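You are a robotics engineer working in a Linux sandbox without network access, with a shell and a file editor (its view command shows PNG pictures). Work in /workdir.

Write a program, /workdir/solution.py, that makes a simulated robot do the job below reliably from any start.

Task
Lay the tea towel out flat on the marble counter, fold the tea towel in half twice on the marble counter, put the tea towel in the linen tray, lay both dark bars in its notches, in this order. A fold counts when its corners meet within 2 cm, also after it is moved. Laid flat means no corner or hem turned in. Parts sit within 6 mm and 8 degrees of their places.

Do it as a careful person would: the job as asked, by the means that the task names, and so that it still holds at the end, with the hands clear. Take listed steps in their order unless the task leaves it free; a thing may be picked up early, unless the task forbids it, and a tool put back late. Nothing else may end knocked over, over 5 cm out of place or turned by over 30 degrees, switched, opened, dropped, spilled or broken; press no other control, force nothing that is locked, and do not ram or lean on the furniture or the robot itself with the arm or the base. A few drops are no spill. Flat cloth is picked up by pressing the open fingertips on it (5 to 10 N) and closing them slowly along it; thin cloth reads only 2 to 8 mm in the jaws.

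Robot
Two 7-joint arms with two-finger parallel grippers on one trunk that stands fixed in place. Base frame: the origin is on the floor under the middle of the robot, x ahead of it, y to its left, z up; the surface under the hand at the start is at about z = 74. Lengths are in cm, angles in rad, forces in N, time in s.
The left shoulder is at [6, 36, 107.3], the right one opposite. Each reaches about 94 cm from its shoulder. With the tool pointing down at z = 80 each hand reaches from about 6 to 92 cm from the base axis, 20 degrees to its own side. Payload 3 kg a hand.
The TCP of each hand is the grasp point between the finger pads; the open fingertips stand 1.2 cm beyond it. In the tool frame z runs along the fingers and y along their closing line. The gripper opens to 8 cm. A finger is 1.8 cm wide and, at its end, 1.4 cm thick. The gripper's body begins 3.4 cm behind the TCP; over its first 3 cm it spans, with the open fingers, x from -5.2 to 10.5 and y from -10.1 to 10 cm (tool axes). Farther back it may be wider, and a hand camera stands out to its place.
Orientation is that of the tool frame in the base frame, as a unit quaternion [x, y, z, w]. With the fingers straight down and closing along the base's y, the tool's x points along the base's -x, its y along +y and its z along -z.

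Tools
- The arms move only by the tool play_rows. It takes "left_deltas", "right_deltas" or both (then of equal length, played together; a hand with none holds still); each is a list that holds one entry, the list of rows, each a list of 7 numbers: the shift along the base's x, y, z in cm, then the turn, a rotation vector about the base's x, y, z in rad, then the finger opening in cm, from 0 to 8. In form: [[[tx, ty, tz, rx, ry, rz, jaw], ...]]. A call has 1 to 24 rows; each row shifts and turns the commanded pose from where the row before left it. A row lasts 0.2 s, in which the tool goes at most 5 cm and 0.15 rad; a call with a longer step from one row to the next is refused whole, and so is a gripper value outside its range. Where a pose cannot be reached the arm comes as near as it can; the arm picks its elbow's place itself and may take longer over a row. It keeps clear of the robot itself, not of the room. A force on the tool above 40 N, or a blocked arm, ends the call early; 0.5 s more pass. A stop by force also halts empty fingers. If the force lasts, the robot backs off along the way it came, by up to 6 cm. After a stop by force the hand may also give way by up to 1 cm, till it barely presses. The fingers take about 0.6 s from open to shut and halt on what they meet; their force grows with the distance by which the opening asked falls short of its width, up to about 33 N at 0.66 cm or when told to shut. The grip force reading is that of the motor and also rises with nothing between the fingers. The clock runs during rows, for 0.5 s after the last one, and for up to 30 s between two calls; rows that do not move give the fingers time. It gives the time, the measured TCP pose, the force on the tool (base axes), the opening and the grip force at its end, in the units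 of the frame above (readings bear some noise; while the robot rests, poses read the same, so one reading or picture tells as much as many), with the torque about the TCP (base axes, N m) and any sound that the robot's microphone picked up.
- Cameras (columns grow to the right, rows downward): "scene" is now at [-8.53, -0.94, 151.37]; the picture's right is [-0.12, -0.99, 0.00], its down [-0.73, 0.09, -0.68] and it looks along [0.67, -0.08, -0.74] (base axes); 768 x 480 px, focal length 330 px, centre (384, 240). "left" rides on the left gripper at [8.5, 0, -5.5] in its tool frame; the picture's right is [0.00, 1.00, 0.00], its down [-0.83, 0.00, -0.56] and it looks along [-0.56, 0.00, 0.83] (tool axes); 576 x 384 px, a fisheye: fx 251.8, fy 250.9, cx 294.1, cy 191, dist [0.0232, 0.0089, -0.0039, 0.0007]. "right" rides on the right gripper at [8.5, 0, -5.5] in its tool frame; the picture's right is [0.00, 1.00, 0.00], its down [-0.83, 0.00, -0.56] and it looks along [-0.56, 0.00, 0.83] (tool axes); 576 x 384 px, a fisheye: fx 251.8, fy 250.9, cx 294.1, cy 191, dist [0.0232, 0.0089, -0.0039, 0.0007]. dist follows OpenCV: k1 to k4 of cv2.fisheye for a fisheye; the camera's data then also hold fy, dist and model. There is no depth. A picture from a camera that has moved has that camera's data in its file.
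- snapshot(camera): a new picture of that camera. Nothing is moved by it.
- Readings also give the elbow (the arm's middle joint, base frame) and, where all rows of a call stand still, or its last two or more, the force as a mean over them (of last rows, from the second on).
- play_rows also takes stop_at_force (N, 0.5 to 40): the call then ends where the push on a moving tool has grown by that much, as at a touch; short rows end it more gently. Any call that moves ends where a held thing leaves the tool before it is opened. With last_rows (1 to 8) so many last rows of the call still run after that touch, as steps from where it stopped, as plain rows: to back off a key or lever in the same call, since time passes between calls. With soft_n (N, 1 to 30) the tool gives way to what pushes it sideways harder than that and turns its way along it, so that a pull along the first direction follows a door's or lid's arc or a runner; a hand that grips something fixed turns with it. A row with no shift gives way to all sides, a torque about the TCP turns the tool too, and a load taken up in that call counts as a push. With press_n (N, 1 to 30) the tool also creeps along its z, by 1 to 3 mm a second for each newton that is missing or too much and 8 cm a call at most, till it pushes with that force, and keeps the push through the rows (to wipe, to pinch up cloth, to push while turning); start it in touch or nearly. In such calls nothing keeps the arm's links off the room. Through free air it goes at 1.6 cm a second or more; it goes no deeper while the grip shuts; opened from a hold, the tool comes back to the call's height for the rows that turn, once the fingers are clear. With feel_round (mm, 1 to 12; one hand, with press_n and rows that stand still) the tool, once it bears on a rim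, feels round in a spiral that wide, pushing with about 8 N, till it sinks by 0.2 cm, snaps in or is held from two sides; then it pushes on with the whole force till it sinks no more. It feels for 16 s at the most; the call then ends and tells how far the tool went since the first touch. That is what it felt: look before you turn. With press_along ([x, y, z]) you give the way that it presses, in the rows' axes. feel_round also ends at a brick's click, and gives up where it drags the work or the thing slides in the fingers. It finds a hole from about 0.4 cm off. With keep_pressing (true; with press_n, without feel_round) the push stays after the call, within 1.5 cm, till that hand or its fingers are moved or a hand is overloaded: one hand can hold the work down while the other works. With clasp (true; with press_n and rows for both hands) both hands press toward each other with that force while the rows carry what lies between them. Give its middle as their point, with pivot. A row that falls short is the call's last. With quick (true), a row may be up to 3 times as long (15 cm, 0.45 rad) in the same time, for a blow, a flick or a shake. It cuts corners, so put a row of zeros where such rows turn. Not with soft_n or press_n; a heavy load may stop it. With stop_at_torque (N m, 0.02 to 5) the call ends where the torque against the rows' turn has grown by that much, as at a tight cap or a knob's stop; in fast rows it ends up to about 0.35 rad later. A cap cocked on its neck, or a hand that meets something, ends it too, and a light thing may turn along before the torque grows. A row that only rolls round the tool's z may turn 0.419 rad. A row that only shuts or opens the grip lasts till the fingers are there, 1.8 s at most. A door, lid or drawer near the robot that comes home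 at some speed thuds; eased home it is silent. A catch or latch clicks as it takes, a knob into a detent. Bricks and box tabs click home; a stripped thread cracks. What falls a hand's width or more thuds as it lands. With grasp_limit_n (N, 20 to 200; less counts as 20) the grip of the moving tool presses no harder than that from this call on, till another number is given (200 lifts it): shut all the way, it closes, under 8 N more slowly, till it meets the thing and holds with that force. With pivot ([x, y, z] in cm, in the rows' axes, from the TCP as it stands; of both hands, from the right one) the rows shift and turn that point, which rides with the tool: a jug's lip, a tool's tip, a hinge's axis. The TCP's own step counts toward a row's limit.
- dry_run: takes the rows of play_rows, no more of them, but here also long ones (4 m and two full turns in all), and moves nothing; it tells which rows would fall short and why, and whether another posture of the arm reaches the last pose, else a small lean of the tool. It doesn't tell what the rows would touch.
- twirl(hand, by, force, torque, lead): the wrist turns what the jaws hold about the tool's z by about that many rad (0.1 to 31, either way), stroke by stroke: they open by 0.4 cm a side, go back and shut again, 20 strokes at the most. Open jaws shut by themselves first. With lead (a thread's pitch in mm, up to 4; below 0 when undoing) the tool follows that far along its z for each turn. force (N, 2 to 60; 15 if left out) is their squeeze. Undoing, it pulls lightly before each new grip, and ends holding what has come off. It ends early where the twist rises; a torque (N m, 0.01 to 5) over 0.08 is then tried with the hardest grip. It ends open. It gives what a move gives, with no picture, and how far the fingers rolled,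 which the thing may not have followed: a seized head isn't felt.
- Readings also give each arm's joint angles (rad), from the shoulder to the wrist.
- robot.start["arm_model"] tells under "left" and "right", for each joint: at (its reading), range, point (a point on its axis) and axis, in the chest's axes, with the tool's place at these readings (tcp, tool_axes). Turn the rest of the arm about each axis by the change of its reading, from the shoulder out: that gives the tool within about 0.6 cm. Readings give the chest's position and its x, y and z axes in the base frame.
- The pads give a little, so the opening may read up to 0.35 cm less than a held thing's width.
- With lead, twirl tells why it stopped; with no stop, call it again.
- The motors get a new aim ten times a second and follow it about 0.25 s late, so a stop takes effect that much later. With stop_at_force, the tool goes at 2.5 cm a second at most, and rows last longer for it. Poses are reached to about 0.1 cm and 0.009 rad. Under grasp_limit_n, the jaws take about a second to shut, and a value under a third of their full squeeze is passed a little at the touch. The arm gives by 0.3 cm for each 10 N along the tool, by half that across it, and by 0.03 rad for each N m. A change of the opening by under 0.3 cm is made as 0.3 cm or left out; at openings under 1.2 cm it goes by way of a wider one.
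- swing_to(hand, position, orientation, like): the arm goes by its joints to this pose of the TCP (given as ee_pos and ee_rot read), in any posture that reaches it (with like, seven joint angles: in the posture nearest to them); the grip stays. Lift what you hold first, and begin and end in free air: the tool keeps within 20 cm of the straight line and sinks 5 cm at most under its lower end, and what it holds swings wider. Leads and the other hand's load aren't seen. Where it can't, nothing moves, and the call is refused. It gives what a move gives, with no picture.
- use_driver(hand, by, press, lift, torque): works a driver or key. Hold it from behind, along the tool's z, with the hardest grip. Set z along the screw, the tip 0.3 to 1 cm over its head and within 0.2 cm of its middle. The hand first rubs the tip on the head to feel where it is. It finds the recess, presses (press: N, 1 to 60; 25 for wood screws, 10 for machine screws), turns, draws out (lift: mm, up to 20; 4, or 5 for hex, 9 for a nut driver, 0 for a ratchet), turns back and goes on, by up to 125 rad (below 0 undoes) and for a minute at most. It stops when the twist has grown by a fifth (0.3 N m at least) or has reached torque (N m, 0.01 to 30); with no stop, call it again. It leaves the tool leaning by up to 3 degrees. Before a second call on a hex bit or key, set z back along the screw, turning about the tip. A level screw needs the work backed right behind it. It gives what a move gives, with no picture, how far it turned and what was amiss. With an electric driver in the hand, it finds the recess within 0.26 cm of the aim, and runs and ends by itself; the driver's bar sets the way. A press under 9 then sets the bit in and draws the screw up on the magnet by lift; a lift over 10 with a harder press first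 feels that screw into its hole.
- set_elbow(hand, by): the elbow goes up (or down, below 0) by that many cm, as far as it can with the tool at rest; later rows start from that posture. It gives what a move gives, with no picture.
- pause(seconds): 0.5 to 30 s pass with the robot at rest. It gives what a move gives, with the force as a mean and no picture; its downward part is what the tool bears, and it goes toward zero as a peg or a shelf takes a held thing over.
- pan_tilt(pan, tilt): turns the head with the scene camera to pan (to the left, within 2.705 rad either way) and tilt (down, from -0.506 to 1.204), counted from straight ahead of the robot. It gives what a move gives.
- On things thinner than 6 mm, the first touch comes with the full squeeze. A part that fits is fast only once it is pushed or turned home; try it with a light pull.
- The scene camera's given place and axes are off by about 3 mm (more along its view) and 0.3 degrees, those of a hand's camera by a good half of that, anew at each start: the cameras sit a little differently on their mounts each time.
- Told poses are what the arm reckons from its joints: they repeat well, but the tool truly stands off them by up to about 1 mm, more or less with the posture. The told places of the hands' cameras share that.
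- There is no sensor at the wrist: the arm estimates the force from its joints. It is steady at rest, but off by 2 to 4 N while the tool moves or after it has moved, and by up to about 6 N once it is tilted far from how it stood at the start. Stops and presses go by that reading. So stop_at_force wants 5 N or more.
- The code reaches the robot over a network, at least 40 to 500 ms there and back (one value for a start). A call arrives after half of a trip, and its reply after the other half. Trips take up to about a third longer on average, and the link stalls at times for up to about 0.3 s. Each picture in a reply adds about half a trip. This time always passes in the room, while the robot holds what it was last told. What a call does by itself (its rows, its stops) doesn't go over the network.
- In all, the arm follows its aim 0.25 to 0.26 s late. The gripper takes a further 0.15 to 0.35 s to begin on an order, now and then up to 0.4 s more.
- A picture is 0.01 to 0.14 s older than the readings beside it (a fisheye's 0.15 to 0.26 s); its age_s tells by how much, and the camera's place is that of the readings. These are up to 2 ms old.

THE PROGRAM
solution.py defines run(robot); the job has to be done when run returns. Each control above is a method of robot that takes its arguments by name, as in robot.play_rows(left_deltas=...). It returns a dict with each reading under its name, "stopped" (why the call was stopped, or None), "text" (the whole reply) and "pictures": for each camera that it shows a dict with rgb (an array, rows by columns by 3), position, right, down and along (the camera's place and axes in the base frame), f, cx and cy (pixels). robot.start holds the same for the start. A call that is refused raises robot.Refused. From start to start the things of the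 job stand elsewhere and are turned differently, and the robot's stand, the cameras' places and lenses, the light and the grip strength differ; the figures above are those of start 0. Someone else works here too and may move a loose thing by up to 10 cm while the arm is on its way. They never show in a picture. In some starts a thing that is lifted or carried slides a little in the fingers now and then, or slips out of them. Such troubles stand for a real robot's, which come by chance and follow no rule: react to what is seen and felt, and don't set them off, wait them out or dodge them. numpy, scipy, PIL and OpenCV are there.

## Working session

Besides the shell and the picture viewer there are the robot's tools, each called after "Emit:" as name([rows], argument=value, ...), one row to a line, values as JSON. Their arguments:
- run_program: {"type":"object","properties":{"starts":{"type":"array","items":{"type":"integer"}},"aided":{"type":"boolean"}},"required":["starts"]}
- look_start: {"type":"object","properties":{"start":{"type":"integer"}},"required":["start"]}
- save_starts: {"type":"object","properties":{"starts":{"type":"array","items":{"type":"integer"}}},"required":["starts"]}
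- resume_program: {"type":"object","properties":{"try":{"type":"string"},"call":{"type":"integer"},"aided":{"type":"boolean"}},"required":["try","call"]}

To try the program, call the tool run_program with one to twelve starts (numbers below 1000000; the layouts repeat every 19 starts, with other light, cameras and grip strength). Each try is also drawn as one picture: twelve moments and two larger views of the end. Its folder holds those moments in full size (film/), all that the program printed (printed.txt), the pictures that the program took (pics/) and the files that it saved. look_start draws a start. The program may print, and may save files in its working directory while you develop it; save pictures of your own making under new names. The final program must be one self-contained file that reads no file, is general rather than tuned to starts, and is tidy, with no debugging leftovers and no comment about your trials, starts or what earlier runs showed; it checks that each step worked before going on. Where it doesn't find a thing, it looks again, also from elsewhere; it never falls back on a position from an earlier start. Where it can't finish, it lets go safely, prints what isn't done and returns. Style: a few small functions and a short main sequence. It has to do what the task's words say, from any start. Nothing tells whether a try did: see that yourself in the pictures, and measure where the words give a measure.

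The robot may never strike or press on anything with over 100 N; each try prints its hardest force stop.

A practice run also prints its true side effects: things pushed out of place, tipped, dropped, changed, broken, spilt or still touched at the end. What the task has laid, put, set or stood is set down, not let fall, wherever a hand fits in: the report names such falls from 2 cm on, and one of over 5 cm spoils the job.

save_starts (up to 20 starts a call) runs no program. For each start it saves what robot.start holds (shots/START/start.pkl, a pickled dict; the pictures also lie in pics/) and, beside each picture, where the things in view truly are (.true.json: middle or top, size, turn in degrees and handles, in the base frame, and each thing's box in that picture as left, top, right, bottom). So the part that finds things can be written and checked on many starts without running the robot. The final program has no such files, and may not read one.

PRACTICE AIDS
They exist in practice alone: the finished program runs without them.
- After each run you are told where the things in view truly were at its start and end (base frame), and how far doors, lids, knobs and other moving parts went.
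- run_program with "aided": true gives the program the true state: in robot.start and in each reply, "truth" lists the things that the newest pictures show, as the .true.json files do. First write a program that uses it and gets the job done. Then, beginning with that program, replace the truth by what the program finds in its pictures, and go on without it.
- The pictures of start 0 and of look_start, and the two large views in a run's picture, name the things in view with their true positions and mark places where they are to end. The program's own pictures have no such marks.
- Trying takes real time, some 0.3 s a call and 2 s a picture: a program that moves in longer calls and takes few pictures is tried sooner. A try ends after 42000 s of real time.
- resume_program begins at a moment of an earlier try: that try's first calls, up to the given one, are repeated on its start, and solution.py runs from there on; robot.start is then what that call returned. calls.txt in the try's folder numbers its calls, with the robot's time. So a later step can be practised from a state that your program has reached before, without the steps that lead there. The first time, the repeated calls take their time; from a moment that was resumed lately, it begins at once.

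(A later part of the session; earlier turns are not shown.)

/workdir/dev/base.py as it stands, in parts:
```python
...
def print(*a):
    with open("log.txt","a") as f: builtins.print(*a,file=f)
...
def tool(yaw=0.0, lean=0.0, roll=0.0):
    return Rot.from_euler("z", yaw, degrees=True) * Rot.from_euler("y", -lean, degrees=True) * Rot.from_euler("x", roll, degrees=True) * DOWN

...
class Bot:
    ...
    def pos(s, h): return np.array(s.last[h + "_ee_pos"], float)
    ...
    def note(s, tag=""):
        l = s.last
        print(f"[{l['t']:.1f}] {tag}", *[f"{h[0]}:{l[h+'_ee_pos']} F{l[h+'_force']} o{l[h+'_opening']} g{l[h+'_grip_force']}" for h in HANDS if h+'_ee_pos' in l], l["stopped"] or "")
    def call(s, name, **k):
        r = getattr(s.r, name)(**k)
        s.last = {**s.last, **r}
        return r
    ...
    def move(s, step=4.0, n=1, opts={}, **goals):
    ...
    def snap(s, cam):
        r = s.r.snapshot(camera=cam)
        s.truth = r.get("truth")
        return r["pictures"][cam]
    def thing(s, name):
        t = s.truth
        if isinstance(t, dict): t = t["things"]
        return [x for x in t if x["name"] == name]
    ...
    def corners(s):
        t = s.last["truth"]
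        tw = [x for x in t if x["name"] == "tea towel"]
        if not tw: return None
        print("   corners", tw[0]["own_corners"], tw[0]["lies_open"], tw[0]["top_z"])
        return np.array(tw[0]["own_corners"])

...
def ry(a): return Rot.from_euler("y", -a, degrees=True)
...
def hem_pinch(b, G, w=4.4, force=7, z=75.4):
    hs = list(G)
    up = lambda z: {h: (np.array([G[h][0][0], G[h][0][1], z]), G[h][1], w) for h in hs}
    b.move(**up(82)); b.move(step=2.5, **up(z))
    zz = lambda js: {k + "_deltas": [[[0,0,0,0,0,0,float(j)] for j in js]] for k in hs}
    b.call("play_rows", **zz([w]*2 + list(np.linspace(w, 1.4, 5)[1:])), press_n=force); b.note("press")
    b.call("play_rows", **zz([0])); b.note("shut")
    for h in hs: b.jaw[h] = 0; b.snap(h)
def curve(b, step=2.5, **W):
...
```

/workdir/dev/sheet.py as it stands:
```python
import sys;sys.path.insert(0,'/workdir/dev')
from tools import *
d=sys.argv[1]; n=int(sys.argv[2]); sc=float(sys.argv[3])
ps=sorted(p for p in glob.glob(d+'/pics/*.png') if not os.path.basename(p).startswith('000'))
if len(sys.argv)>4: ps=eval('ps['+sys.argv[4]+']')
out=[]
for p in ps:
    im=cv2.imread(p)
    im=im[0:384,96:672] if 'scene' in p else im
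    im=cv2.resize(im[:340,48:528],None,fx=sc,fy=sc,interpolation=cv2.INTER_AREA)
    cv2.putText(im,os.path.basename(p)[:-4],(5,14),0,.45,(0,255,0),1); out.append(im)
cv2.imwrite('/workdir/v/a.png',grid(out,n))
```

View /workdir/v/a.png

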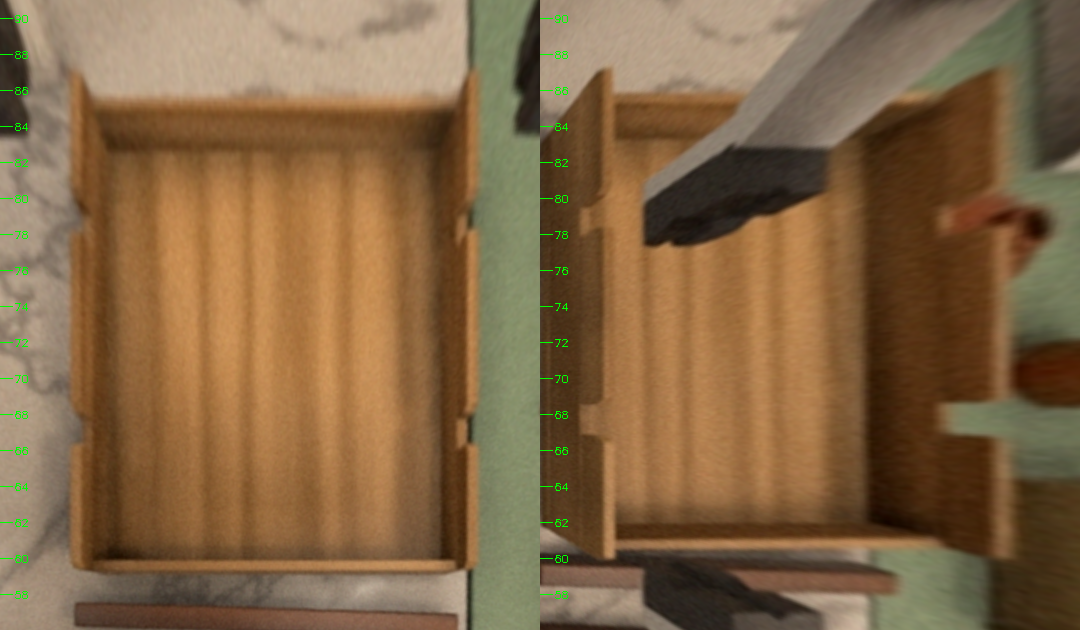

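```bash
cd /workdir; cat > dev/e7.py <<'E'
def show(b):
    b.call("pause", seconds=0.5); b.snap("right")
    for n in ("tea towel", "linen tray", "dark bar"):
        for t in b.thing(n): builtins.print({k: v for k, v in t.items() if k in ("centre", "own_corners", "yaw", "tilt", "top_z")})
def run(robot):
    b = Bot(robot); b.call("pause", seconds=0.5)
    tx, ty = 68.4, -42.0
    b.move(left=([46, 35, 106],), right=([48, -8, 95], tool(0), 5)); b.snap("right")
    hem_pinch(b, {"right": ([51.8, -9.3, 0], tool(0))}, w=5, z=75.6)
    R = tool(0)
    curve(b, right=[([51.8, -8, 80], R), ([51.8, -1, 90], R), ([51.8, 6, 100], R), ([51.8, 6, 104], R)]); b.snap("right"); b.snap("scene"); b.snap("left")
    R = tool(-90)
    curve(b, right=[([tx + 9, ty, 104], R)], step=3); b.call("pause", seconds=1); b.snap("right"); b.snap("scene")
    curve(b, right=[([tx + 12, ty, 97], R), ([tx + 9, ty, 94], R), ([tx + 1, ty, 88], R)], step=2); b.snap("right")
    curve(b, right=[([tx - 6, ty, 82], R), ([tx - 9.3, ty, 78], R)], step=2); b.snap("right")
    b.move(right=(None, None, 3)); b.note("open"); b.corners(); b.snap("right")
    b.move(right=([tx - 9.3, ty, 86],))
    b.move(right=([tx - 6, ty, 102], tool(0), 4)); show(b)
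    bars = sorted({tuple(t["centre"]): t for t in b.thing("dark bar")}.values(), key=lambda t: -t["centre"][0])
    for t, nx, off in zip(bars, (tx + 6, tx - 6), (0, 0.35)):
        x, y, _ = t["centre"]; R = tool((t["yaw"] % 180) - 180)
        b.move(right=([x, y, 84], R, 3.6)); b.snap("right")
        b.move(step=2.5, right=([x, y, 75.6], R, 3.6)); b.note("down")
        b.move(right=(None, None, 0)); b.note("grip"); b.snap("right")
        b.move(right=([x, y, 86],)); b.move(right=([nx + off, ty, 84], tool(-90))); b.move(right=([nx + off, ty, 81], tool(-90))); b.call("pause", seconds=0.5); b.snap("right")
        b.move(step=.6, right=([nx + off, ty, 78.2], tool(-90)), opts=dict(stop_at_force=6)); b.note("seat"); b.snap("right")
        if off:
            r = b.call("play_rows", right_deltas=[[[0,0,0,0,0,0,0]] * 2 + [[-.1,0,0,0,0,0,0]] * 8], press_n=5, soft_n=4); b.note("slide"); print(r["text"])
            b.snap("right")
        b.move(right=(None, None, 3.2)); b.move(right=(b.pos("right") + [0, 0, 6],))
    b.move(right=([tx - 6, ty, 102], tool(0), 8)); show(b)
E
cat dev/base.py dev/e7.py > solution.py
```

```text
(no output)
```

Emit:
resume_program(try="007_start2", call=109, aided=true)

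```text
start 2: the program ran to its end; ended at 257 s after 59 calls; force stops 0; side effects: none; picture: runs/008_start2/film.png
truly, at the start (base frame, cm): tea towel middle [63.0, 27.7, 75.9], its own corners [[47.2, 24.6, 74.1], [60.1, 20.1, 74.1], [71.7, 35.6, 74.1], [67.3, 35.6, 74.7]], 21% lying open; marble counter top [69.9, -4.0, 74.0], turned 90.0 degrees; linen tray top [68.5, -42.0, 74.8], turned -90.0 degrees; dark bar middle [45.6, -32.2, 74.8], turned -95.0 degrees; dark bar middle [50.4, -37.3, 74.8], turned -91.0 degrees; linen tray middle [68.5, -42.0, 76.3], turned -90.0 degrees; wing nut middle [50.0, 52.5, 75.2], turned -120.0 degrees
truly, at the end (base frame, cm): tea towel middle [68.3, -34.5, 76.2], its own corners [[61.9, -45.3, 75.1], [73.1, -29.5, 75.1], [72.2, -29.5, 74.3], [62.2, -42.7, 74.9]], 28% lying open; marble counter top [69.9, -4.0, 74.0], turned 90.0 degrees; linen tray top [68.1, -42.0, 74.8], turned -90.0 degrees; dark bar middle [62.1, -41.9, 78.1], turned -90.0 degrees; dark bar middle [73.8, -42.1, 78.8], turned -89.0 degrees; linen tray middle [68.1, -42.0, 76.3], turned -90.0 degrees; wing nut middle [50.0, 52.5, 75.2], turned -120.0 degrees; copper hopper middle [65.5, -67.8, 76.3], turned -90.0 degrees; hopper lid middle [75.5, -63.3, 74.7], turned -90.0 degrees; grounds drawer middle [51.4, -67.8, 76.3], turned -90.0 degrees; thick washer middle [61.5, 53.5, 74.4], turned -90.0 degrees; wing nut middle [54.5, 59.5, 75.2], turned -70.0 degrees; pusher block middle [69.0, 52.5, 75.8], turned -90.0 degrees; ring burr middle [74.5, -73.3, 75.1], turned -20.0 degrees; thick washer middle [62.5, 60.0, 74.4], turned -90.0 degrees
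truly, parts that move: blue mailer front wall turns from 90 (shut) to 0 (open) degrees: 0 at the start, 0 to 0 on the way, 0 at the end; blue mailer right front ear turns from 90 (shut) to 0 (open) degrees: -0 at the start, -0 to -0 on the way, -0 at the end; blue mailer left front ear turns from 90 (shut) to 0 (open) degrees: -0 at the start, -0 to -0 on the way, -0 at the end; blue mailer right outer wall turns from 90 (shut) to 0 (open) degrees: -0 at the start, -0 to -0 on the way, -0 at the end; blue mailer right inner wall turns from 90 (shut) to 0 (open) degrees: -0 at the start, -0 to -0 on the way, -0 at the end
{'centre': [68.6, -34.5, 76.2], 'top_z': 79.4, 'own_corners': [[61.9, -45.3, 75.0], [73.4, -29.0, 75.2], [72.3, -29.1, 74.4], [62.2, -42.7, 74.9]]}
{'yaw': -90.0}
{'centre': [68.5, -42.0, 76.3], 'yaw': -90.0, 'tilt': 0}
{'centre': [45.6, -32.2, 74.8], 'yaw': -95.0, 'tilt': 0}
{'centre': [50.4, -37.3, 74.8], 'yaw': -91.0, 'tilt': 0}
{'centre': [68.3, -34.5, 76.2], 'top_z': 79.3, 'own_corners': [[61.9, -45.3, 75.1], [73.1, -29.5, 75.1], [72.2, -29.5, 74.3], [62.2, -42.7, 74.9]]}
{'yaw': -90.0}
{'centre': [68.1, -42.0, 76.3], 'yaw': -90.0, 'tilt': 0}
{'centre': [62.1, -41.9, 78.1], 'yaw': -90.0, 'tilt': 1}
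{'centre': [73.8, -42.1, 78.8], 'yaw': -89.0, 'tilt': 4}
```

```bash
cd /workdir; cat runs/008_start2/log.txt | cut -c1-260 | sed 's/l:\[[^r]*r:/r:/'; python dev/sheet.py runs/008_start2 5 0.62
```

```text
[189.9] press r:[51.79, -9.22, 75.61] F[1.1, -1.7, 6.6] o1.45 g4.7 
[191.6] shut r:[51.92, -9.24, 75.76] F[0.1, -4.2, 9.2] o0.6 g18.6 
[195.5] curve r:[51.62, 5.91, 103.51] F[-1.0, -1.0, -1.6] o0.3 g10.6 
   corners [[51.2, -0.8, 97.5], [59.1, -9.9, 75.3], [58.6, -10.1, 74.3], [49.0, 2.6, 99.3]] 0.18 104.7
[201.1] curve r:[77.47, -41.99, 104.07] F[1.2, -0.5, -0.8] o0.3 g10.5 
   corners [[72.7, -49.4, 97.1], [73.5, -29.0, 75.2], [72.3, -29.1, 74.4], [72.1, -43.7, 99.5]] 0.2 106.2
[206.6] curve r:[69.36, -42.0, 88.04] F[1.7, -1.0, -0.6] o0.3 g10.8 
   corners [[67.3, -46.7, 78.8], [73.4, -29.0, 75.2], [72.3, -29.1, 74.4], [66.2, -42.7, 81.6]] 0.24 89.2
[209.2] curve r:[59.12, -42.02, 78.03] F[0.1, -1.4, -0.7] o0.3 g10.9 
   corners [[61.8, -45.1, 74.9], [73.4, -29.0, 75.2], [72.3, -29.1, 74.4], [61.8, -42.7, 74.9]] 0.28 79.7
[210.8] open r:[59.14, -42.01, 78.05] F[0.0, -1.5, -0.8] o3.0 g0.0 
   corners [[61.9, -45.3, 75.1], [73.4, -29.0, 75.2], [72.3, -29.1, 74.4], [62.2, -42.7, 74.9]] 0.29 79.4
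[221.8] down r:[50.4, -37.28, 75.54] F[-1.1, -1.1, -1.4] o3.6 g0.1 
[223.1] grip r:[50.37, -37.28, 75.55] F[-1.0, -1.0, -1.0] o1.55 g23.4 
[231.2] seat r:[74.42, -42.01, 79.42] F[3.0, -0.9, -2.0] o1.55 g24.5 stopped in row 5 (right hand): the force on the tool changed by as much as was asked; the commanded pose now lies on the row's line, as far
[238.1] down r:[45.64, -32.15, 75.6] F[1.4, -0.5, 0.1] o3.65 g0.1 
[239.4] grip r:[45.61, -32.2, 75.6] F[0.9, -0.8, 0.2] o1.55 g23.9 
[246.7] seat r:[62.7, -42.03, 79.96] F[0.4, 0.1, -1.3] o1.55 g23.8 stopped in row 4 (right hand): the force on the tool changed by as much as was asked; the commanded pose now lies on the row's line, as far 
[249.7] slide r:[62.14, -41.94, 78.88] F[3.5, -0.3, 1.5] o1.55 g24.2 
t: 249.7
left_ee_pos: [46.06, 34.95, 105.95]
left_ee_rot: [-0.003, 1.0, 0.001, 0.001]
left_force: [-0.6, 2.4, 0.5]
left_moment: [-0.36, -0.03, -0.06]
left_opening: 4.4
left_grip_force: 0.0
left_joint angles: [2.344, 0.607, -2.382, 2.531, 0.452, 1.119, -0.337]
left_elbow: [0.92, 22.6, 136.69]
right_ee_pos: [62.14, -41.94, 78.88]
right_ee_rot: [0.707, 0.708, 0.001, 0.0]
right_force: [3.5, -0.3, 1.5]
right_moment: [-0.02, 0.04, 0.04]
right_opening: 1.55
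right_grip_force: 24.2
right_joint angles: [0.117, 0.546, -0.204, 2.143, 0.241, 0.471, 1.295]
right_elbow: [29.4, -35.0, 130.11]
right joints allow a turn about the tool's z of: [1.222, -5.76]
chest position: [-0.02, 0.0, 107.31]
chest axes: [[1.0, 0.0, 0.0], [0.0, 1.0, 0.0], [0.0, 0.0, 1.0]]
head pan, tilt: [-0.098, 0.845]
```

View /workdir/v/a.png

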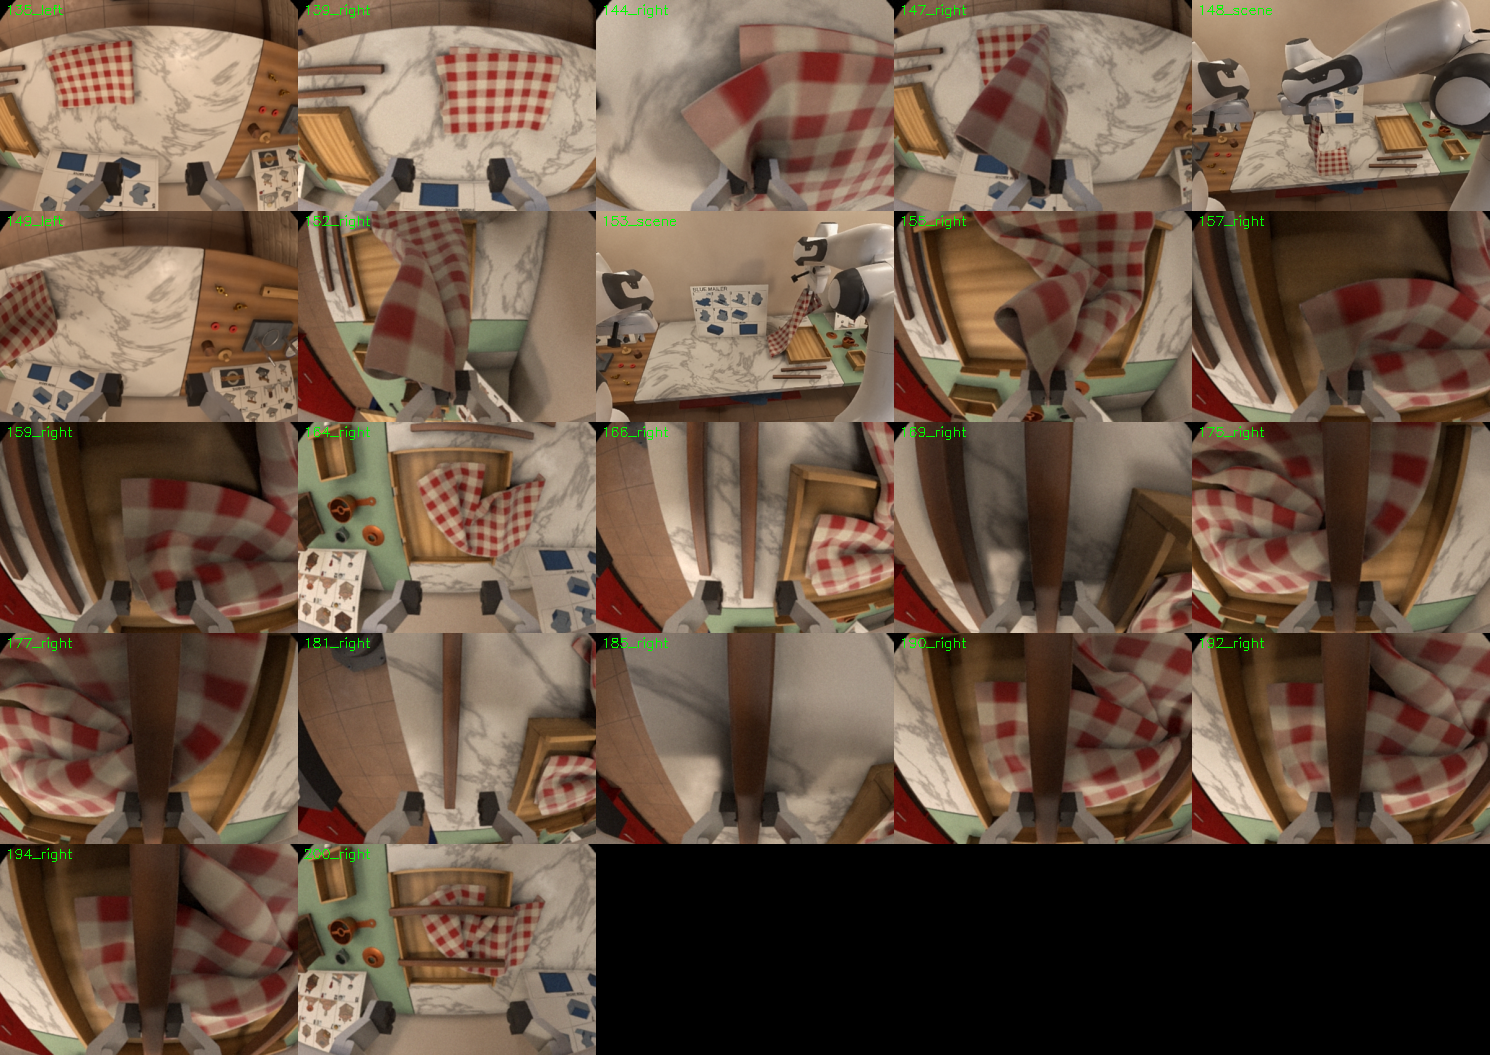

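```bash
cd /workdir; cat > dev/e8.py <<'E'
def show(b):
    b.call("pause", seconds=0.5); b.snap("right")
    t = b.thing("tea towel")[0]; builtins.print(t["own_corners"], t["top_z"], t["lies_open"])
def scoop(b, h, p, inward, yaw, w, tilt, force=7, keep=1.0):
    inward = np.array(inward, float)
    R = Rot.from_rotvec(np.cross(inward, [0, 0, 1]) * np.radians(tilt)) * tool(yaw)
    b.move(**{h: ([p[0], p[1], 81], R, w)}); b.move(step=2.5, **{h: ([p[0], p[1], 75.6], R, w)})
    js = np.linspace(w, 1.4, 7)
    rows = [[0,0,0,0,0,0,float(w)]] * 2 + [[*map(float, inward * keep * (js[0] - js[1]) / 2), 0, 0, 0, float(j)] for j in js[1:]]
    b.call("play_rows", **{h + "_deltas": [rows]}, press_n=force); b.note("press"); b.snap(h); b.snap("left")
    b.call("play_rows", **{h + "_deltas": [[[0,0,0,0,0,0,0.0]]]}); b.note("shut"); b.jaw[h] = 0; b.snap(h); b.snap("left")
def run(robot):
    b = Bot(robot); b.call("pause", seconds=0.5)
    tx, ty = 68.5, -42.0
    if MODE == "spine":
        b.move(left=([44, 33, 84], Rot.from_euler("x", -25, degrees=True) * tool(-75)), right=([51.7, 5, 95], tool(0), 6))
        scoop(b, "right", [51.7, 11.3], [0, -1, 0], 0, 6, 3); s = -1
    else:
        b.move(left=([44, 20, 84], Rot.from_euler("x", -25, degrees=True) * tool(-75)), right=([51.7, -9, 95], tool(0), 6))
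        scoop(b, "right", [51.7, -8.4], [0, 1, 0], 0, 6.5, 4); s = 1
    x, y, _ = b.pos("right"); R = tool(0)
    curve(b, right=[([x, y + s, 80], R), ([x, y + 8 * s, 90], R), ([x, y + 14 * s, 100], R), ([x, y + 14 * s, 104], R)]); b.snap("right"); b.snap("scene"); b.snap("left")
    if b.last["truth"][0]["name"] == "tea towel" and False: return
    R = tool(-90 * s)
    curve(b, right=[([tx + 12, ty, 104], ry(20) * R)], step=3); b.call("pause", seconds=1); b.snap("right"); b.snap("scene")
    curve(b, right=[([tx + 14, ty, 97], ry(30) * R), ([tx + 9, ty, 93], ry(30) * R), ([tx + 1, ty, 86], ry(25) * R)], step=2); b.snap("right")
    curve(b, right=[([tx - 6, ty, 81], ry(20) * R), ([tx - 9.5, ty, 77.5], ry(15) * R)], step=2); b.snap("right")
    b.move(right=(None, None, 3)); b.note("open"); b.corners(); b.snap("right")
    b.move(right=([tx - 11, ty, 86],))
    b.move(right=([tx - 6, ty, 102], tool(0), 4)); show(b)
E
(cat dev/base.py; echo 'MODE="spine"'; cat dev/e8.py) > solution.py
```

```text
(no output)
```

Emit:
resume_program(try="007_start2", call=109, aided=true)

```text
start 2: the program ran to its end; ended at 218 s after 28 calls; force stops 0; side effects: none; picture: runs/009_start2/film.png
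truly, at the start (base frame, cm): tea towel middle [63.0, 27.7, 75.9], its own corners [[47.2, 24.6, 74.1], [60.1, 20.1, 74.1], [71.7, 35.6, 74.1], [67.3, 35.6, 74.7]], 21% lying open; marble counter top [69.9, -4.0, 74.0], turned 90.0 degrees; linen tray top [68.5, -42.0, 74.8], turned -90.0 degrees; dark bar middle [45.6, -32.2, 74.8], turned -95.0 degrees; dark bar middle [50.4, -37.3, 74.8], turned -91.0 degrees; linen tray middle [68.5, -42.0, 76.3], turned -90.0 degrees; wing nut middle [50.0, 52.5, 75.2], turned -120.0 degrees
truly, at the end (base frame, cm): tea towel middle [67.3, -42.0, 75.7], its own corners [[77.7, -34.6, 74.9], [76.9, -41.2, 74.9], [77.0, -33.9, 74.9], [78.9, -35.0, 75.4]], 22% lying open; marble counter top [69.9, -4.0, 74.0], turned 90.0 degrees; linen tray top [68.5, -42.0, 74.8], turned -90.0 degrees; dark bar middle [45.6, -32.2, 74.8], turned -95.0 degrees; dark bar middle [50.4, -37.3, 74.8], turned -91.0 degrees; linen tray middle [68.5, -42.0, 76.3], turned -90.0 degrees; wing nut middle [54.5, 59.5, 75.2], turned -70.0 degrees; copper hopper middle [65.5, -67.8, 76.3], turned -90.0 degrees; hopper lid middle [75.5, -63.3, 74.7], turned -90.0 degrees; grounds drawer middle [51.4, -67.8, 76.3], turned -90.0 degrees; ring burr middle [74.5, -73.3, 75.1], turned -20.0 degrees; press bar middle [48.5, 75.0, 74.9], turned -88.0 degrees
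truly, parts that move: blue mailer left front ear turns from 90 (shut) to 0 (open) degrees: -0 at the start, -0 to -0 on the way, -0 at the end; blue mailer front wall turns from 90 (shut) to 0 (open) degrees: 0 at the start, 0 to 0 on the way, 0 at the end; blue mailer right inner wall turns from 90 (shut) to 0 (open) degrees: -0 at the start, -0 to -0 on the way, -0 at the end; blue mailer right outer wall turns from 90 (shut) to 0 (open) degrees: -0 at the start, -0 to -0 on the way, -0 at the end; blue mailer right front ear turns from 90 (shut) to 0 (open) degrees: -0 at the start, -0 to -0 on the way, -0 at the end
[[77.7, -34.6, 74.9], [76.9, -41.2, 74.9], [77.0, -33.9, 74.9], [78.9, -35.0, 75.4]] 78.8 0.22
```

```bash
cd /workdir; cat runs/009_start2/log.txt | cut -c1-200 | sed 's/l:\[[^r]*r:/r:/'; python dev/sheet.py runs/009_start2 5 0.62
```

```text
[188.9] press r:[51.7, 9.18, 75.51] F[1.1, 1.6, 8.0] o1.45 g3.6 
[191.9] shut r:[51.75, 9.22, 75.49] F[-1.9, 0.2, 7.8] o0.42 g24.2 
[196.2] curve r:[51.63, -5.03, 103.62] F[0.5, -1.0, -1.2] o0.42 g23.9 
   corners [[59.6, -6.6, 84.2], [56.7, -4.4, 81.8], [59.6, -4.0, 84.4], [59.6, -6.2, 82.8]] 0.07 105.3
[201.2] curve r:[80.46, -41.99, 103.9] F[0.9, -1.5, -0.8] o0.4 g24.6 
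   corners [[81.2, -34.2, 84.3], [79.0, -37.3, 81.8], [78.4, -36.1, 84.2], [81.4, -35.4, 82.6]] 0.07 105.4
[207.1] curve r:[69.59, -42.03, 85.95] F[-0.7, -1.1, 0.9] o0.4 g23.9 
   corners [[84.9, -34.6, 75.1], [80.0, -38.9, 74.9], [80.1, -37.2, 76.4], [85.1, -35.5, 74.2]] 0.2 87.4
[209.7] curve r:[58.88, -41.93, 77.53] F[0.1, -0.5, -0.8] o0.4 g24.0 
   corners [[77.7, -34.6, 74.9], [76.9, -41.2, 74.9], [77.0, -33.9, 74.9], [78.9, -35.0, 75.5]] 0.22 79.1
[211.3] open r:[58.9, -41.95, 77.56] F[0.3, 0.0, -0.5] o3.0 g0.0 
   corners [[77.7, -34.6, 74.9], [76.9, -41.2, 74.9], [77.0, -33.9, 74.9], [78.9, -35.0, 75.4]] 0.22 79.0
```

View /workdir/v/a.png

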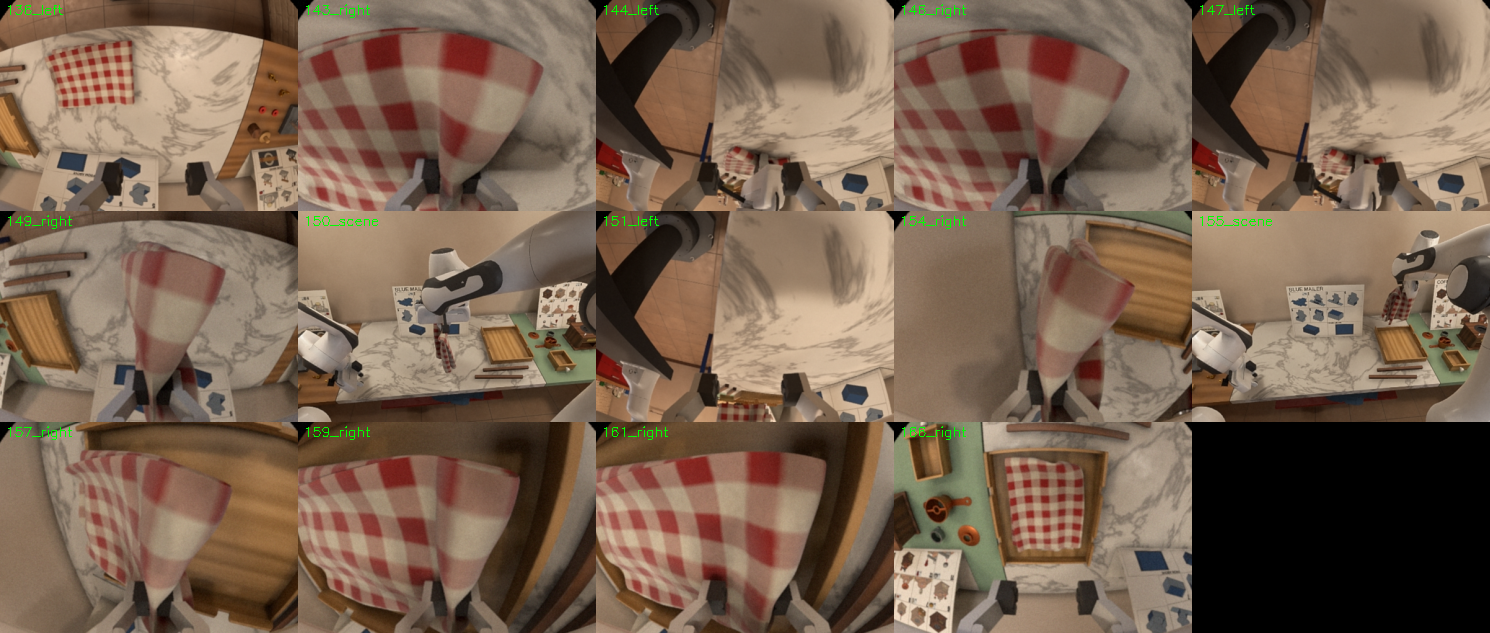

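```bash
cd /workdir; (cat dev/base.py; echo 'MODE="open"'; cat dev/e8.py) > solution.py
```

```text
(no output)
```

Emit:
resume_program(try="007_start2", call=109, aided=true)

```text
start 2: the program ran to its end; ended at 217 s after 28 calls; force stops 0; side effects: none; picture: runs/010_start2/film.png
truly, at the start (base frame, cm): tea towel middle [63.0, 27.7, 75.9], its own corners [[47.2, 24.6, 74.1], [60.1, 20.1, 74.1], [71.7, 35.6, 74.1], [67.3, 35.6, 74.7]], 21% lying open; marble counter top [69.9, -4.0, 74.0], turned 90.0 degrees; linen tray top [68.5, -42.0, 74.8], turned -90.0 degrees; dark bar middle [45.6, -32.2, 74.8], turned -95.0 degrees; dark bar middle [50.4, -37.3, 74.8], turned -91.0 degrees; linen tray middle [68.5, -42.0, 76.3], turned -90.0 degrees; wing nut middle [50.0, 52.5, 75.2], turned -120.0 degrees
truly, at the end (base frame, cm): tea towel middle [69.8, -41.8, 75.9], its own corners [[59.3, -45.5, 74.9], [75.0, -33.8, 74.9], [59.8, -43.1, 75.0], [60.0, -43.7, 74.9]], 26% lying open; marble counter top [69.9, -4.0, 74.0], turned 90.0 degrees; linen tray top [68.5, -42.0, 74.8], turned -90.0 degrees; dark bar middle [45.6, -32.2, 74.8], turned -95.0 degrees; dark bar middle [50.4, -37.3, 74.8], turned -91.0 degrees; linen tray middle [68.5, -42.0, 76.3], turned -90.0 degrees; wing nut middle [50.0, 52.5, 75.2], turned -120.0 degrees; copper hopper middle [65.5, -67.8, 76.3], turned -90.0 degrees; hopper lid middle [75.5, -63.3, 74.7], turned -90.0 degrees; grounds drawer middle [51.4, -67.8, 76.3], turned -90.0 degrees; thick washer middle [61.5, 53.5, 74.4], turned -90.0 degrees; pusher block middle [69.0, 52.5, 75.8], turned -90.0 degrees; wing nut middle [54.5, 59.5, 75.2], turned -70.0 degrees; ring burr middle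 [74.5, -73.3, 75.1], turned -20.0 degrees
truly, parts that move: blue mailer front wall turns from 90 (shut) to 0 (open) degrees: 0 at the start, 0 to 0 on the way, 0 at the end; blue mailer right front ear turns from 90 (shut) to 0 (open) degrees: -0 at the start, -0 to -0 on the way, -0 at the end; blue mailer left front ear turns from 90 (shut) to 0 (open) degrees: -0 at the start, -0 to -0 on the way, -0 at the end; blue mailer right outer wall turns from 90 (shut) to 0 (open) degrees: -0 at the start, -0 to -0 on the way, -0 at the end; blue mailer right inner wall turns from 90 (shut) to 0 (open) degrees: -0 at the start, -0 to -0 on the way, -0 at the end
[[59.3, -45.5, 74.9], [75.0, -33.8, 74.9], [59.8, -43.1, 75.0], [60.0, -43.7, 74.9]] 78.4 0.26
```

```bash
cd /workdir; cat runs/010_start2/log.txt | cut -c1-200 | sed 's/l:\[[^r]*r:/r:/'; python dev/sheet.py runs/010_start2 5 0.62
```

```text
[188.6] press r:[51.86, -5.77, 75.52] F[-0.7, -3.9, 6.6] o1.25 g0.9 
[191.0] shut r:[51.87, -5.7, 75.55] F[-0.1, -1.5, 6.5] o0.9 g14.9 
[195.2] curve r:[51.74, 8.14, 103.62] F[-1.0, -0.8, -0.5] o0.65 g9.0 
   corners [[56.3, 4.6, 103.2], [60.1, 4.0, 78.1], [51.3, 3.4, 100.5], [57.9, 2.9, 102.7]] 0.09 104.9
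[200.8] curve r:[80.56, -42.11, 104.02] F[-0.6, -0.3, -1.0] o0.62 g8.1 
   corners [[77.5, -45.7, 101.0], [73.5, -37.9, 76.6], [77.7, -40.2, 99.6], [76.3, -46.3, 99.3]] 0.1 104.8
[206.7] curve r:[69.5, -41.96, 86.02] F[0.3, -1.5, -1.4] o0.62 g8.3 
   corners [[66.1, -45.3, 78.5], [75.7, -34.2, 76.0], [68.1, -42.5, 79.4], [66.2, -44.5, 80.5]] 0.19 86.7
[209.3] curve r:[59.01, -42.0, 77.57] F[0.2, -1.6, 0.3] o0.62 g8.0 
   corners [[59.5, -45.4, 74.9], [75.0, -33.8, 74.9], [59.8, -43.1, 75.0], [60.0, -43.7, 74.9]] 0.24 78.5
[210.9] open r:[58.94, -41.99, 77.54] F[0.6, -2.1, -1.0] o3.02 g0.0 
   corners [[59.3, -45.4, 74.9], [75.0, -33.8, 74.9], [59.8, -43.1, 75.1], [60.0, -43.7, 74.9]] 0.25 78.4
```

View /workdir/v/a.png

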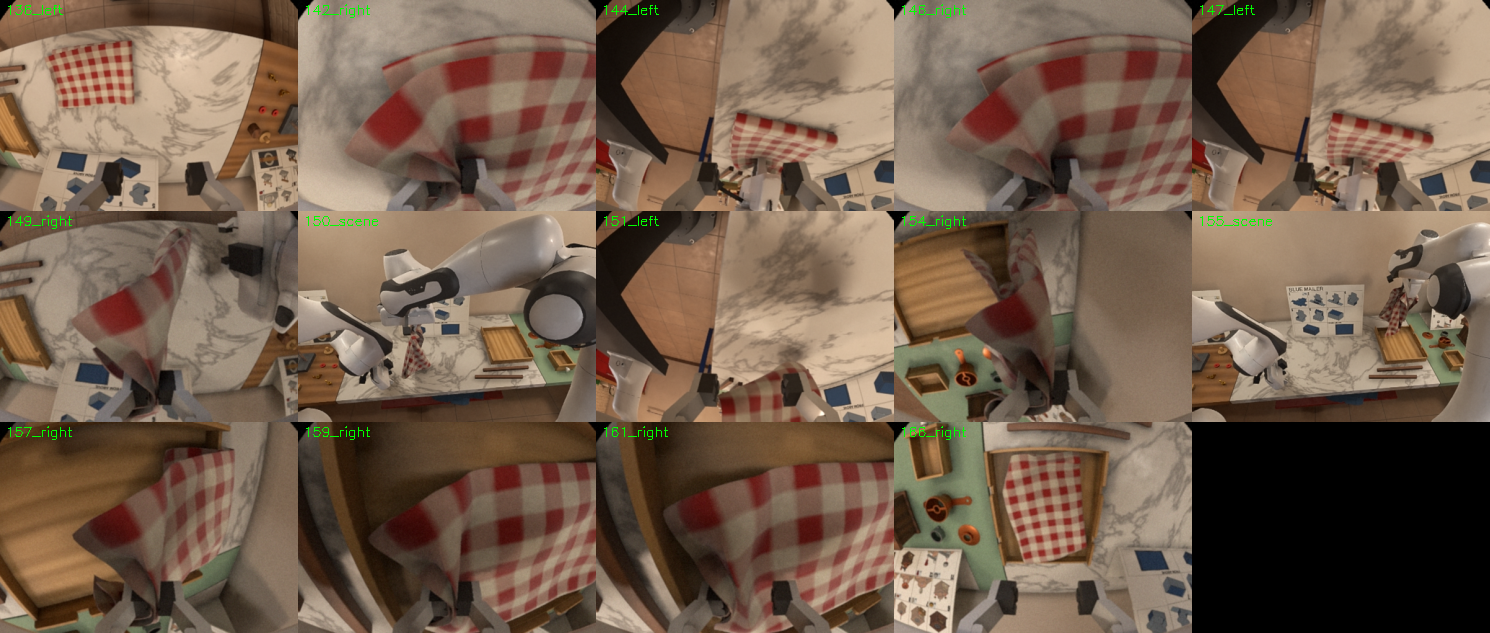

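```bash
cd /workdir; python - <<'E'
s=open('dev/e8.py').read()
s=s[:s.index('def run')].replace('; b.snap("left")','')+'''
def run(robot):
    b = Bot(robot); b.call("pause", seconds=0.5)
    tx, ty = 68.5, -42.0
    b.move(left=([48, 40, 100],), right=([51.7, 5, 95], tool(0), 6))
    if MODE == "spine":
        scoop(b, "right", [52.2, 9.6], [0, -1, 0], 0, 8, 2)
        x, y, _ = b.pos("right"); R = tool(0)
        curve(b, right=[([x, y + 1, 80], R), ([x, y, 90], R), ([x, y - 6, 100], R)]); b.snap("right"); b.snap("scene")
        R = tool(90)
        curve(b, right=[([tx + 10, ty + 14, 101], ry(20) * R), ([tx + 19, ty, 101], ry(30) * R), ([tx + 19, ty, 95], ry(30) * R)], step=3); b.call("pause", seconds=1); b.snap("right"); b.snap("scene")
        curve(b, right=[([tx + 10, ty, 94], ry(30) * R), ([tx + 1, ty, 86], ry(25) * R)], step=2); b.snap("right")
        curve(b, right=[([tx - 4, ty, 81], ry(15) * R), ([tx - 8, ty, 77.5], ry(0) * R)], step=2); b.snap("right")
    else:
        scoop(b, "right", [45.8, 1.3], [1, 0, 0], 90, 7, 2)
        x, y, _ = b.pos("right"); R = tool(90)
        curve(b, right=[([x - 1, y, 80], R), ([x, y, 88], R), ([x + 5, y, 96], R)]); b.snap("right"); b.snap("scene")
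        R = tool(180)
        curve(b, right=[([tx - 6, ty + 22, 96], tool(135)), ([tx, ty + 18, 96], R), ([tx, ty + 18, 90.5], R)], step=3); b.call("pause", seconds=1); b.snap("right"); b.snap("scene")
        curve(b, right=[([tx, ty + 8, 90], R), ([tx, ty, 85], R)], step=2); b.snap("right")
        curve(b, right=[([tx, ty - 4, 81], R), ([tx, ty - 6.5, 77.5], R)], step=2); b.snap("right")
    b.move(right=(None, None, 4)); b.note("open"); b.corners(); b.snap("right")
    b.move(right=(b.pos("right") + [0, 0, 9],))
    b.move(right=([tx - 6, ty, 102], tool(0), 4)); show(b)
'''
open('dev/e9.py','w').write(s)
E
(cat dev/base.py; echo 'MODE="spine"'; cat dev/e9.py) > solution.py
```

```text
(no output)
```

Emit:
resume_program(try="007_start2", call=109, aided=true)

```text
start 2: the program ran to its end; ended at 216 s after 25 calls; force stops 0; side effects: none; picture: runs/011_start2/film.png
truly, at the start (base frame, cm): tea towel middle [63.0, 27.7, 75.9], its own corners [[47.2, 24.6, 74.1], [60.1, 20.1, 74.1], [71.7, 35.6, 74.1], [67.3, 35.6, 74.7]], 21% lying open; marble counter top [69.9, -4.0, 74.0], turned 90.0 degrees; linen tray top [68.5, -42.0, 74.8], turned -90.0 degrees; dark bar middle [45.6, -32.2, 74.8], turned -95.0 degrees; dark bar middle [50.4, -37.3, 74.8], turned -91.0 degrees; linen tray middle [68.5, -42.0, 76.3], turned -90.0 degrees; wing nut middle [50.0, 52.5, 75.2], turned -120.0 degrees
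truly, at the end (base frame, cm): tea towel middle [65.2, -41.8, 75.7], its own corners [[75.2, -33.8, 74.9], [75.0, -35.7, 75.0], [75.1, -35.1, 75.2], [76.2, -34.0, 75.2]], 22% lying open; marble counter top [69.9, -4.0, 74.0], turned 90.0 degrees; linen tray top [68.5, -42.0, 74.8], turned -90.0 degrees; dark bar middle [45.6, -32.2, 74.8], turned -95.0 degrees; dark bar middle [50.4, -37.3, 74.8], turned -91.0 degrees; linen tray middle [68.5, -42.0, 76.3], turned -90.0 degrees; wing nut middle [50.0, 52.5, 75.2], turned -120.0 degrees; thick washer middle [61.5, 53.5, 74.4], turned -90.0 degrees; wing nut middle [54.5, 59.5, 75.2], turned -70.0 degrees; pusher block middle [69.0, 52.5, 75.8], turned -90.0 degrees; thick washer middle [62.5, 60.0, 74.4], turned -90.0 degrees; copper hopper middle [65.5, -67.8, 76.3], turned -90.0 degrees; hopper lid middle [75.5, -63.3, 74.7], turned -90.0 degrees; grounds drawer middle [51.4, -67.8, 76.3], turned -90.0 degrees; follower disc middle [73.0, 60.0, 75.8], turned -90.0 degrees; ring burr middle [74.5, -73.3, 75.1], turned -20.0 degrees
truly, parts that move: blue mailer left front ear turns from 90 (shut) to 0 (open) degrees: -0 at the start, -0 to -0 on the way, -0 at the end; blue mailer front wall turns from 90 (shut) to 0 (open) degrees: 0 at the start, 0 to 0 on the way, 0 at the end; blue mailer right inner wall turns from 90 (shut) to 0 (open) degrees: -0 at the start, -0 to -0 on the way, -0 at the end
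[[75.2, -33.8, 74.9], [75.0, -35.7, 75.0], [75.1, -35.1, 75.2], [76.2, -34.0, 75.2]] 79.3 0.22
```

```bash
cd /workdir; (cat dev/base.py; echo 'MODE="near"'; cat dev/e9.py) > solution.py
```

```text
(no output)
```

Emit:
resume_program(try="007_start2", call=109, aided=true)

```text
start 2: the program ran to its end; ended at 219 s after 25 calls; force stops 0; side effects: none; picture: runs/012_start2/film.png
truly, at the start (base frame, cm): tea towel middle [63.0, 27.7, 75.9], its own corners [[47.2, 24.6, 74.1], [60.1, 20.1, 74.1], [71.7, 35.6, 74.1], [67.3, 35.6, 74.7]], 21% lying open; marble counter top [69.9, -4.0, 74.0], turned 90.0 degrees; linen tray top [68.5, -42.0, 74.8], turned -90.0 degrees; dark bar middle [45.6, -32.2, 74.8], turned -95.0 degrees; dark bar middle [50.4, -37.3, 74.8], turned -91.0 degrees; linen tray middle [68.5, -42.0, 76.3], turned -90.0 degrees; wing nut middle [50.0, 52.5, 75.2], turned -120.0 degrees
truly, at the end (base frame, cm): tea towel middle [68.7, -42.3, 75.9], its own corners [[77.0, -31.4, 75.1], [76.5, -33.9, 75.7], [76.6, -35.5, 75.1], [77.4, -34.5, 75.6]], 19% lying open; marble counter top [69.9, -4.0, 74.0], turned 90.0 degrees; linen tray top [68.5, -42.0, 74.8], turned -90.0 degrees; dark bar middle [45.6, -32.2, 74.8], turned -95.0 degrees; dark bar middle [50.4, -37.3, 74.8], turned -91.0 degrees; linen tray middle [68.5, -42.0, 76.3], turned -90.0 degrees; wing nut middle [50.0, 52.5, 75.2], turned -120.0 degrees; thick washer middle [61.5, 53.5, 74.4], turned -90.0 degrees; wing nut middle [54.5, 59.5, 75.2], turned -70.0 degrees; pusher block middle [69.0, 52.5, 75.8], turned -90.0 degrees; thick washer middle [62.5, 60.0, 74.4], turned -90.0 degrees; copper hopper middle [65.5, -67.8, 76.3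], turned -90.0 degrees; hopper lid middle [75.5, -63.3, 74.7], turned -90.0 degrees; grounds drawer middle [51.4, -67.8, 76.3], turned -90.0 degrees; follower disc middle [73.0, 60.0, 75.8], turned -90.0 degrees; ring burr middle [74.5, -73.3, 75.1], turned -20.0 degrees
truly, parts that move: blue mailer left front ear turns from 90 (shut) to 0 (open) degrees: -0 at the start, -0 to -0 on the way, -0 at the end; blue mailer front wall turns from 90 (shut) to 0 (open) degrees: 0 at the start, 0 to 0 on the way, 0 at the end; blue mailer right front ear turns from 90 (shut) to 0 (open) degrees: -0 at the start, -0 to -0 on the way, -0 at the end
[[77.0, -31.4, 75.1], [76.5, -33.9, 75.7], [76.6, -35.5, 75.1], [77.4, -34.5, 75.6]] 79.7 0.19
```

```bash
cd /workdir; for r in 011 012; do cat runs/${r}_start2/log.txt | cut -c1-200 | sed 's/l:\[[^r]*r:/r:/'; python dev/sheet.py runs/${r}_start2 5 0.62 1:; cp v/a.png v/$r.png; done; python -c "
import cv2,numpy as np
cv2.imwrite('v/a.png',np.vstack([cv2.imread('v/011.png'),cv2.imread('v/012.png')]))"
```

```text
[189.7] press r:[52.26, 6.53, 75.52] F[-0.4, 1.3, 6.7] o1.48 g1.9 
[191.5] shut r:[52.28, 6.55, 75.57] F[-1.6, -0.4, 9.0] o0.88 g18.2 
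[194.9] curve r:[52.22, 0.34, 99.57] F[-0.5, -1.6, -0.5] o0.47 g23.6 
   corners [[59.9, -1.0, 82.7], [58.3, 0.3, 82.0], [58.8, 0.0, 82.3], [59.6, -1.1, 81.3]] 0.07 102.0
[200.4] curve r:[87.46, -41.97, 95.01] F[0.1, -2.1, -2.1] o0.47 g24.1 
   corners [[89.7, -34.3, 78.6], [88.4, -36.4, 77.4], [88.8, -35.4, 78.1], [89.7, -34.7, 77.1]] 0.07 97.2
[205.9] curve r:[69.46, -41.93, 86.09] F[0.3, -1.1, -1.9] o0.47 g23.7 
   corners [[80.8, -33.9, 74.9], [79.9, -35.9, 75.0], [80.3, -35.3, 75.1], [81.6, -34.0, 75.4]] 0.16 88.4
[208.3] curve r:[60.53, -41.99, 77.53] F[1.6, 0.0, 0.7] o0.47 g23.9 
   corners [[75.2, -33.9, 74.9], [75.0, -35.7, 75.0], [75.1, -35.1, 75.2], [76.2, -34.1, 75.2]] 0.2 80.1
[209.9] open r:[60.51, -42.02, 77.42] F[0.3, -0.2, -0.6] o3.98 g0.1 
   corners [[75.2, -33.8, 74.9], [75.0, -35.7, 75.0], [75.1, -35.1, 75.2], [76.2, -34.0, 75.2]] 0.22 79.6
[191.9] press r:[48.58, 1.49, 75.51] F[-3.0, -0.4, 8.8] o1.57 g4.4 
[194.1] shut r:[48.56, 1.49, 75.53] F[-3.1, 0.5, 9.6] o1.02 g22.9 
[197.1] curve r:[53.54, 1.32, 95.66] F[-1.6, -1.8, -1.7] o0.93 g20.4 
   corners [[53.2, -3.9, 79.1], [53.4, -4.5, 78.8], [52.4, -3.7, 80.2], [52.5, -5.0, 79.8]] 0.1 98.2
[201.6] curve r:[68.59, -23.96, 90.42] F[0.6, -1.6, -1.1] o0.42 g23.6 
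   corners [[73.4, -26.1, 74.1], [75.2, -27.8, 74.1], [75.4, -25.0, 75.6], [76.1, -24.3, 74.9]] 0.09 92.8
[207.0] curve r:[68.47, -42.02, 85.01] F[-0.7, -1.1, 0.0] o0.42 g23.8 
   corners [[77.2, -29.3, 78.7], [75.3, -31.1, 78.8], [75.9, -33.4, 76.4], [76.7, -32.5, 77.0]] 0.15 86.9
[209.2] curve r:[68.55, -48.43, 77.57] F[-0.3, -1.0, -0.6] o0.42 g23.8 
   corners [[76.6, -31.9, 76.0], [76.1, -34.4, 75.7], [76.2, -35.9, 75.1], [76.9, -34.8, 75.6]] 0.19 80.1
[210.8] open r:[68.56, -48.46, 77.5] F[0.1, -0.7, -1.3] o4.03 g0.0 
   corners [[77.0, -31.4, 75.3], [76.5, -33.8, 75.7], [76.6, -35.5, 75.1], [77.5, -34.5, 75.6]] 0.19 80.1
```

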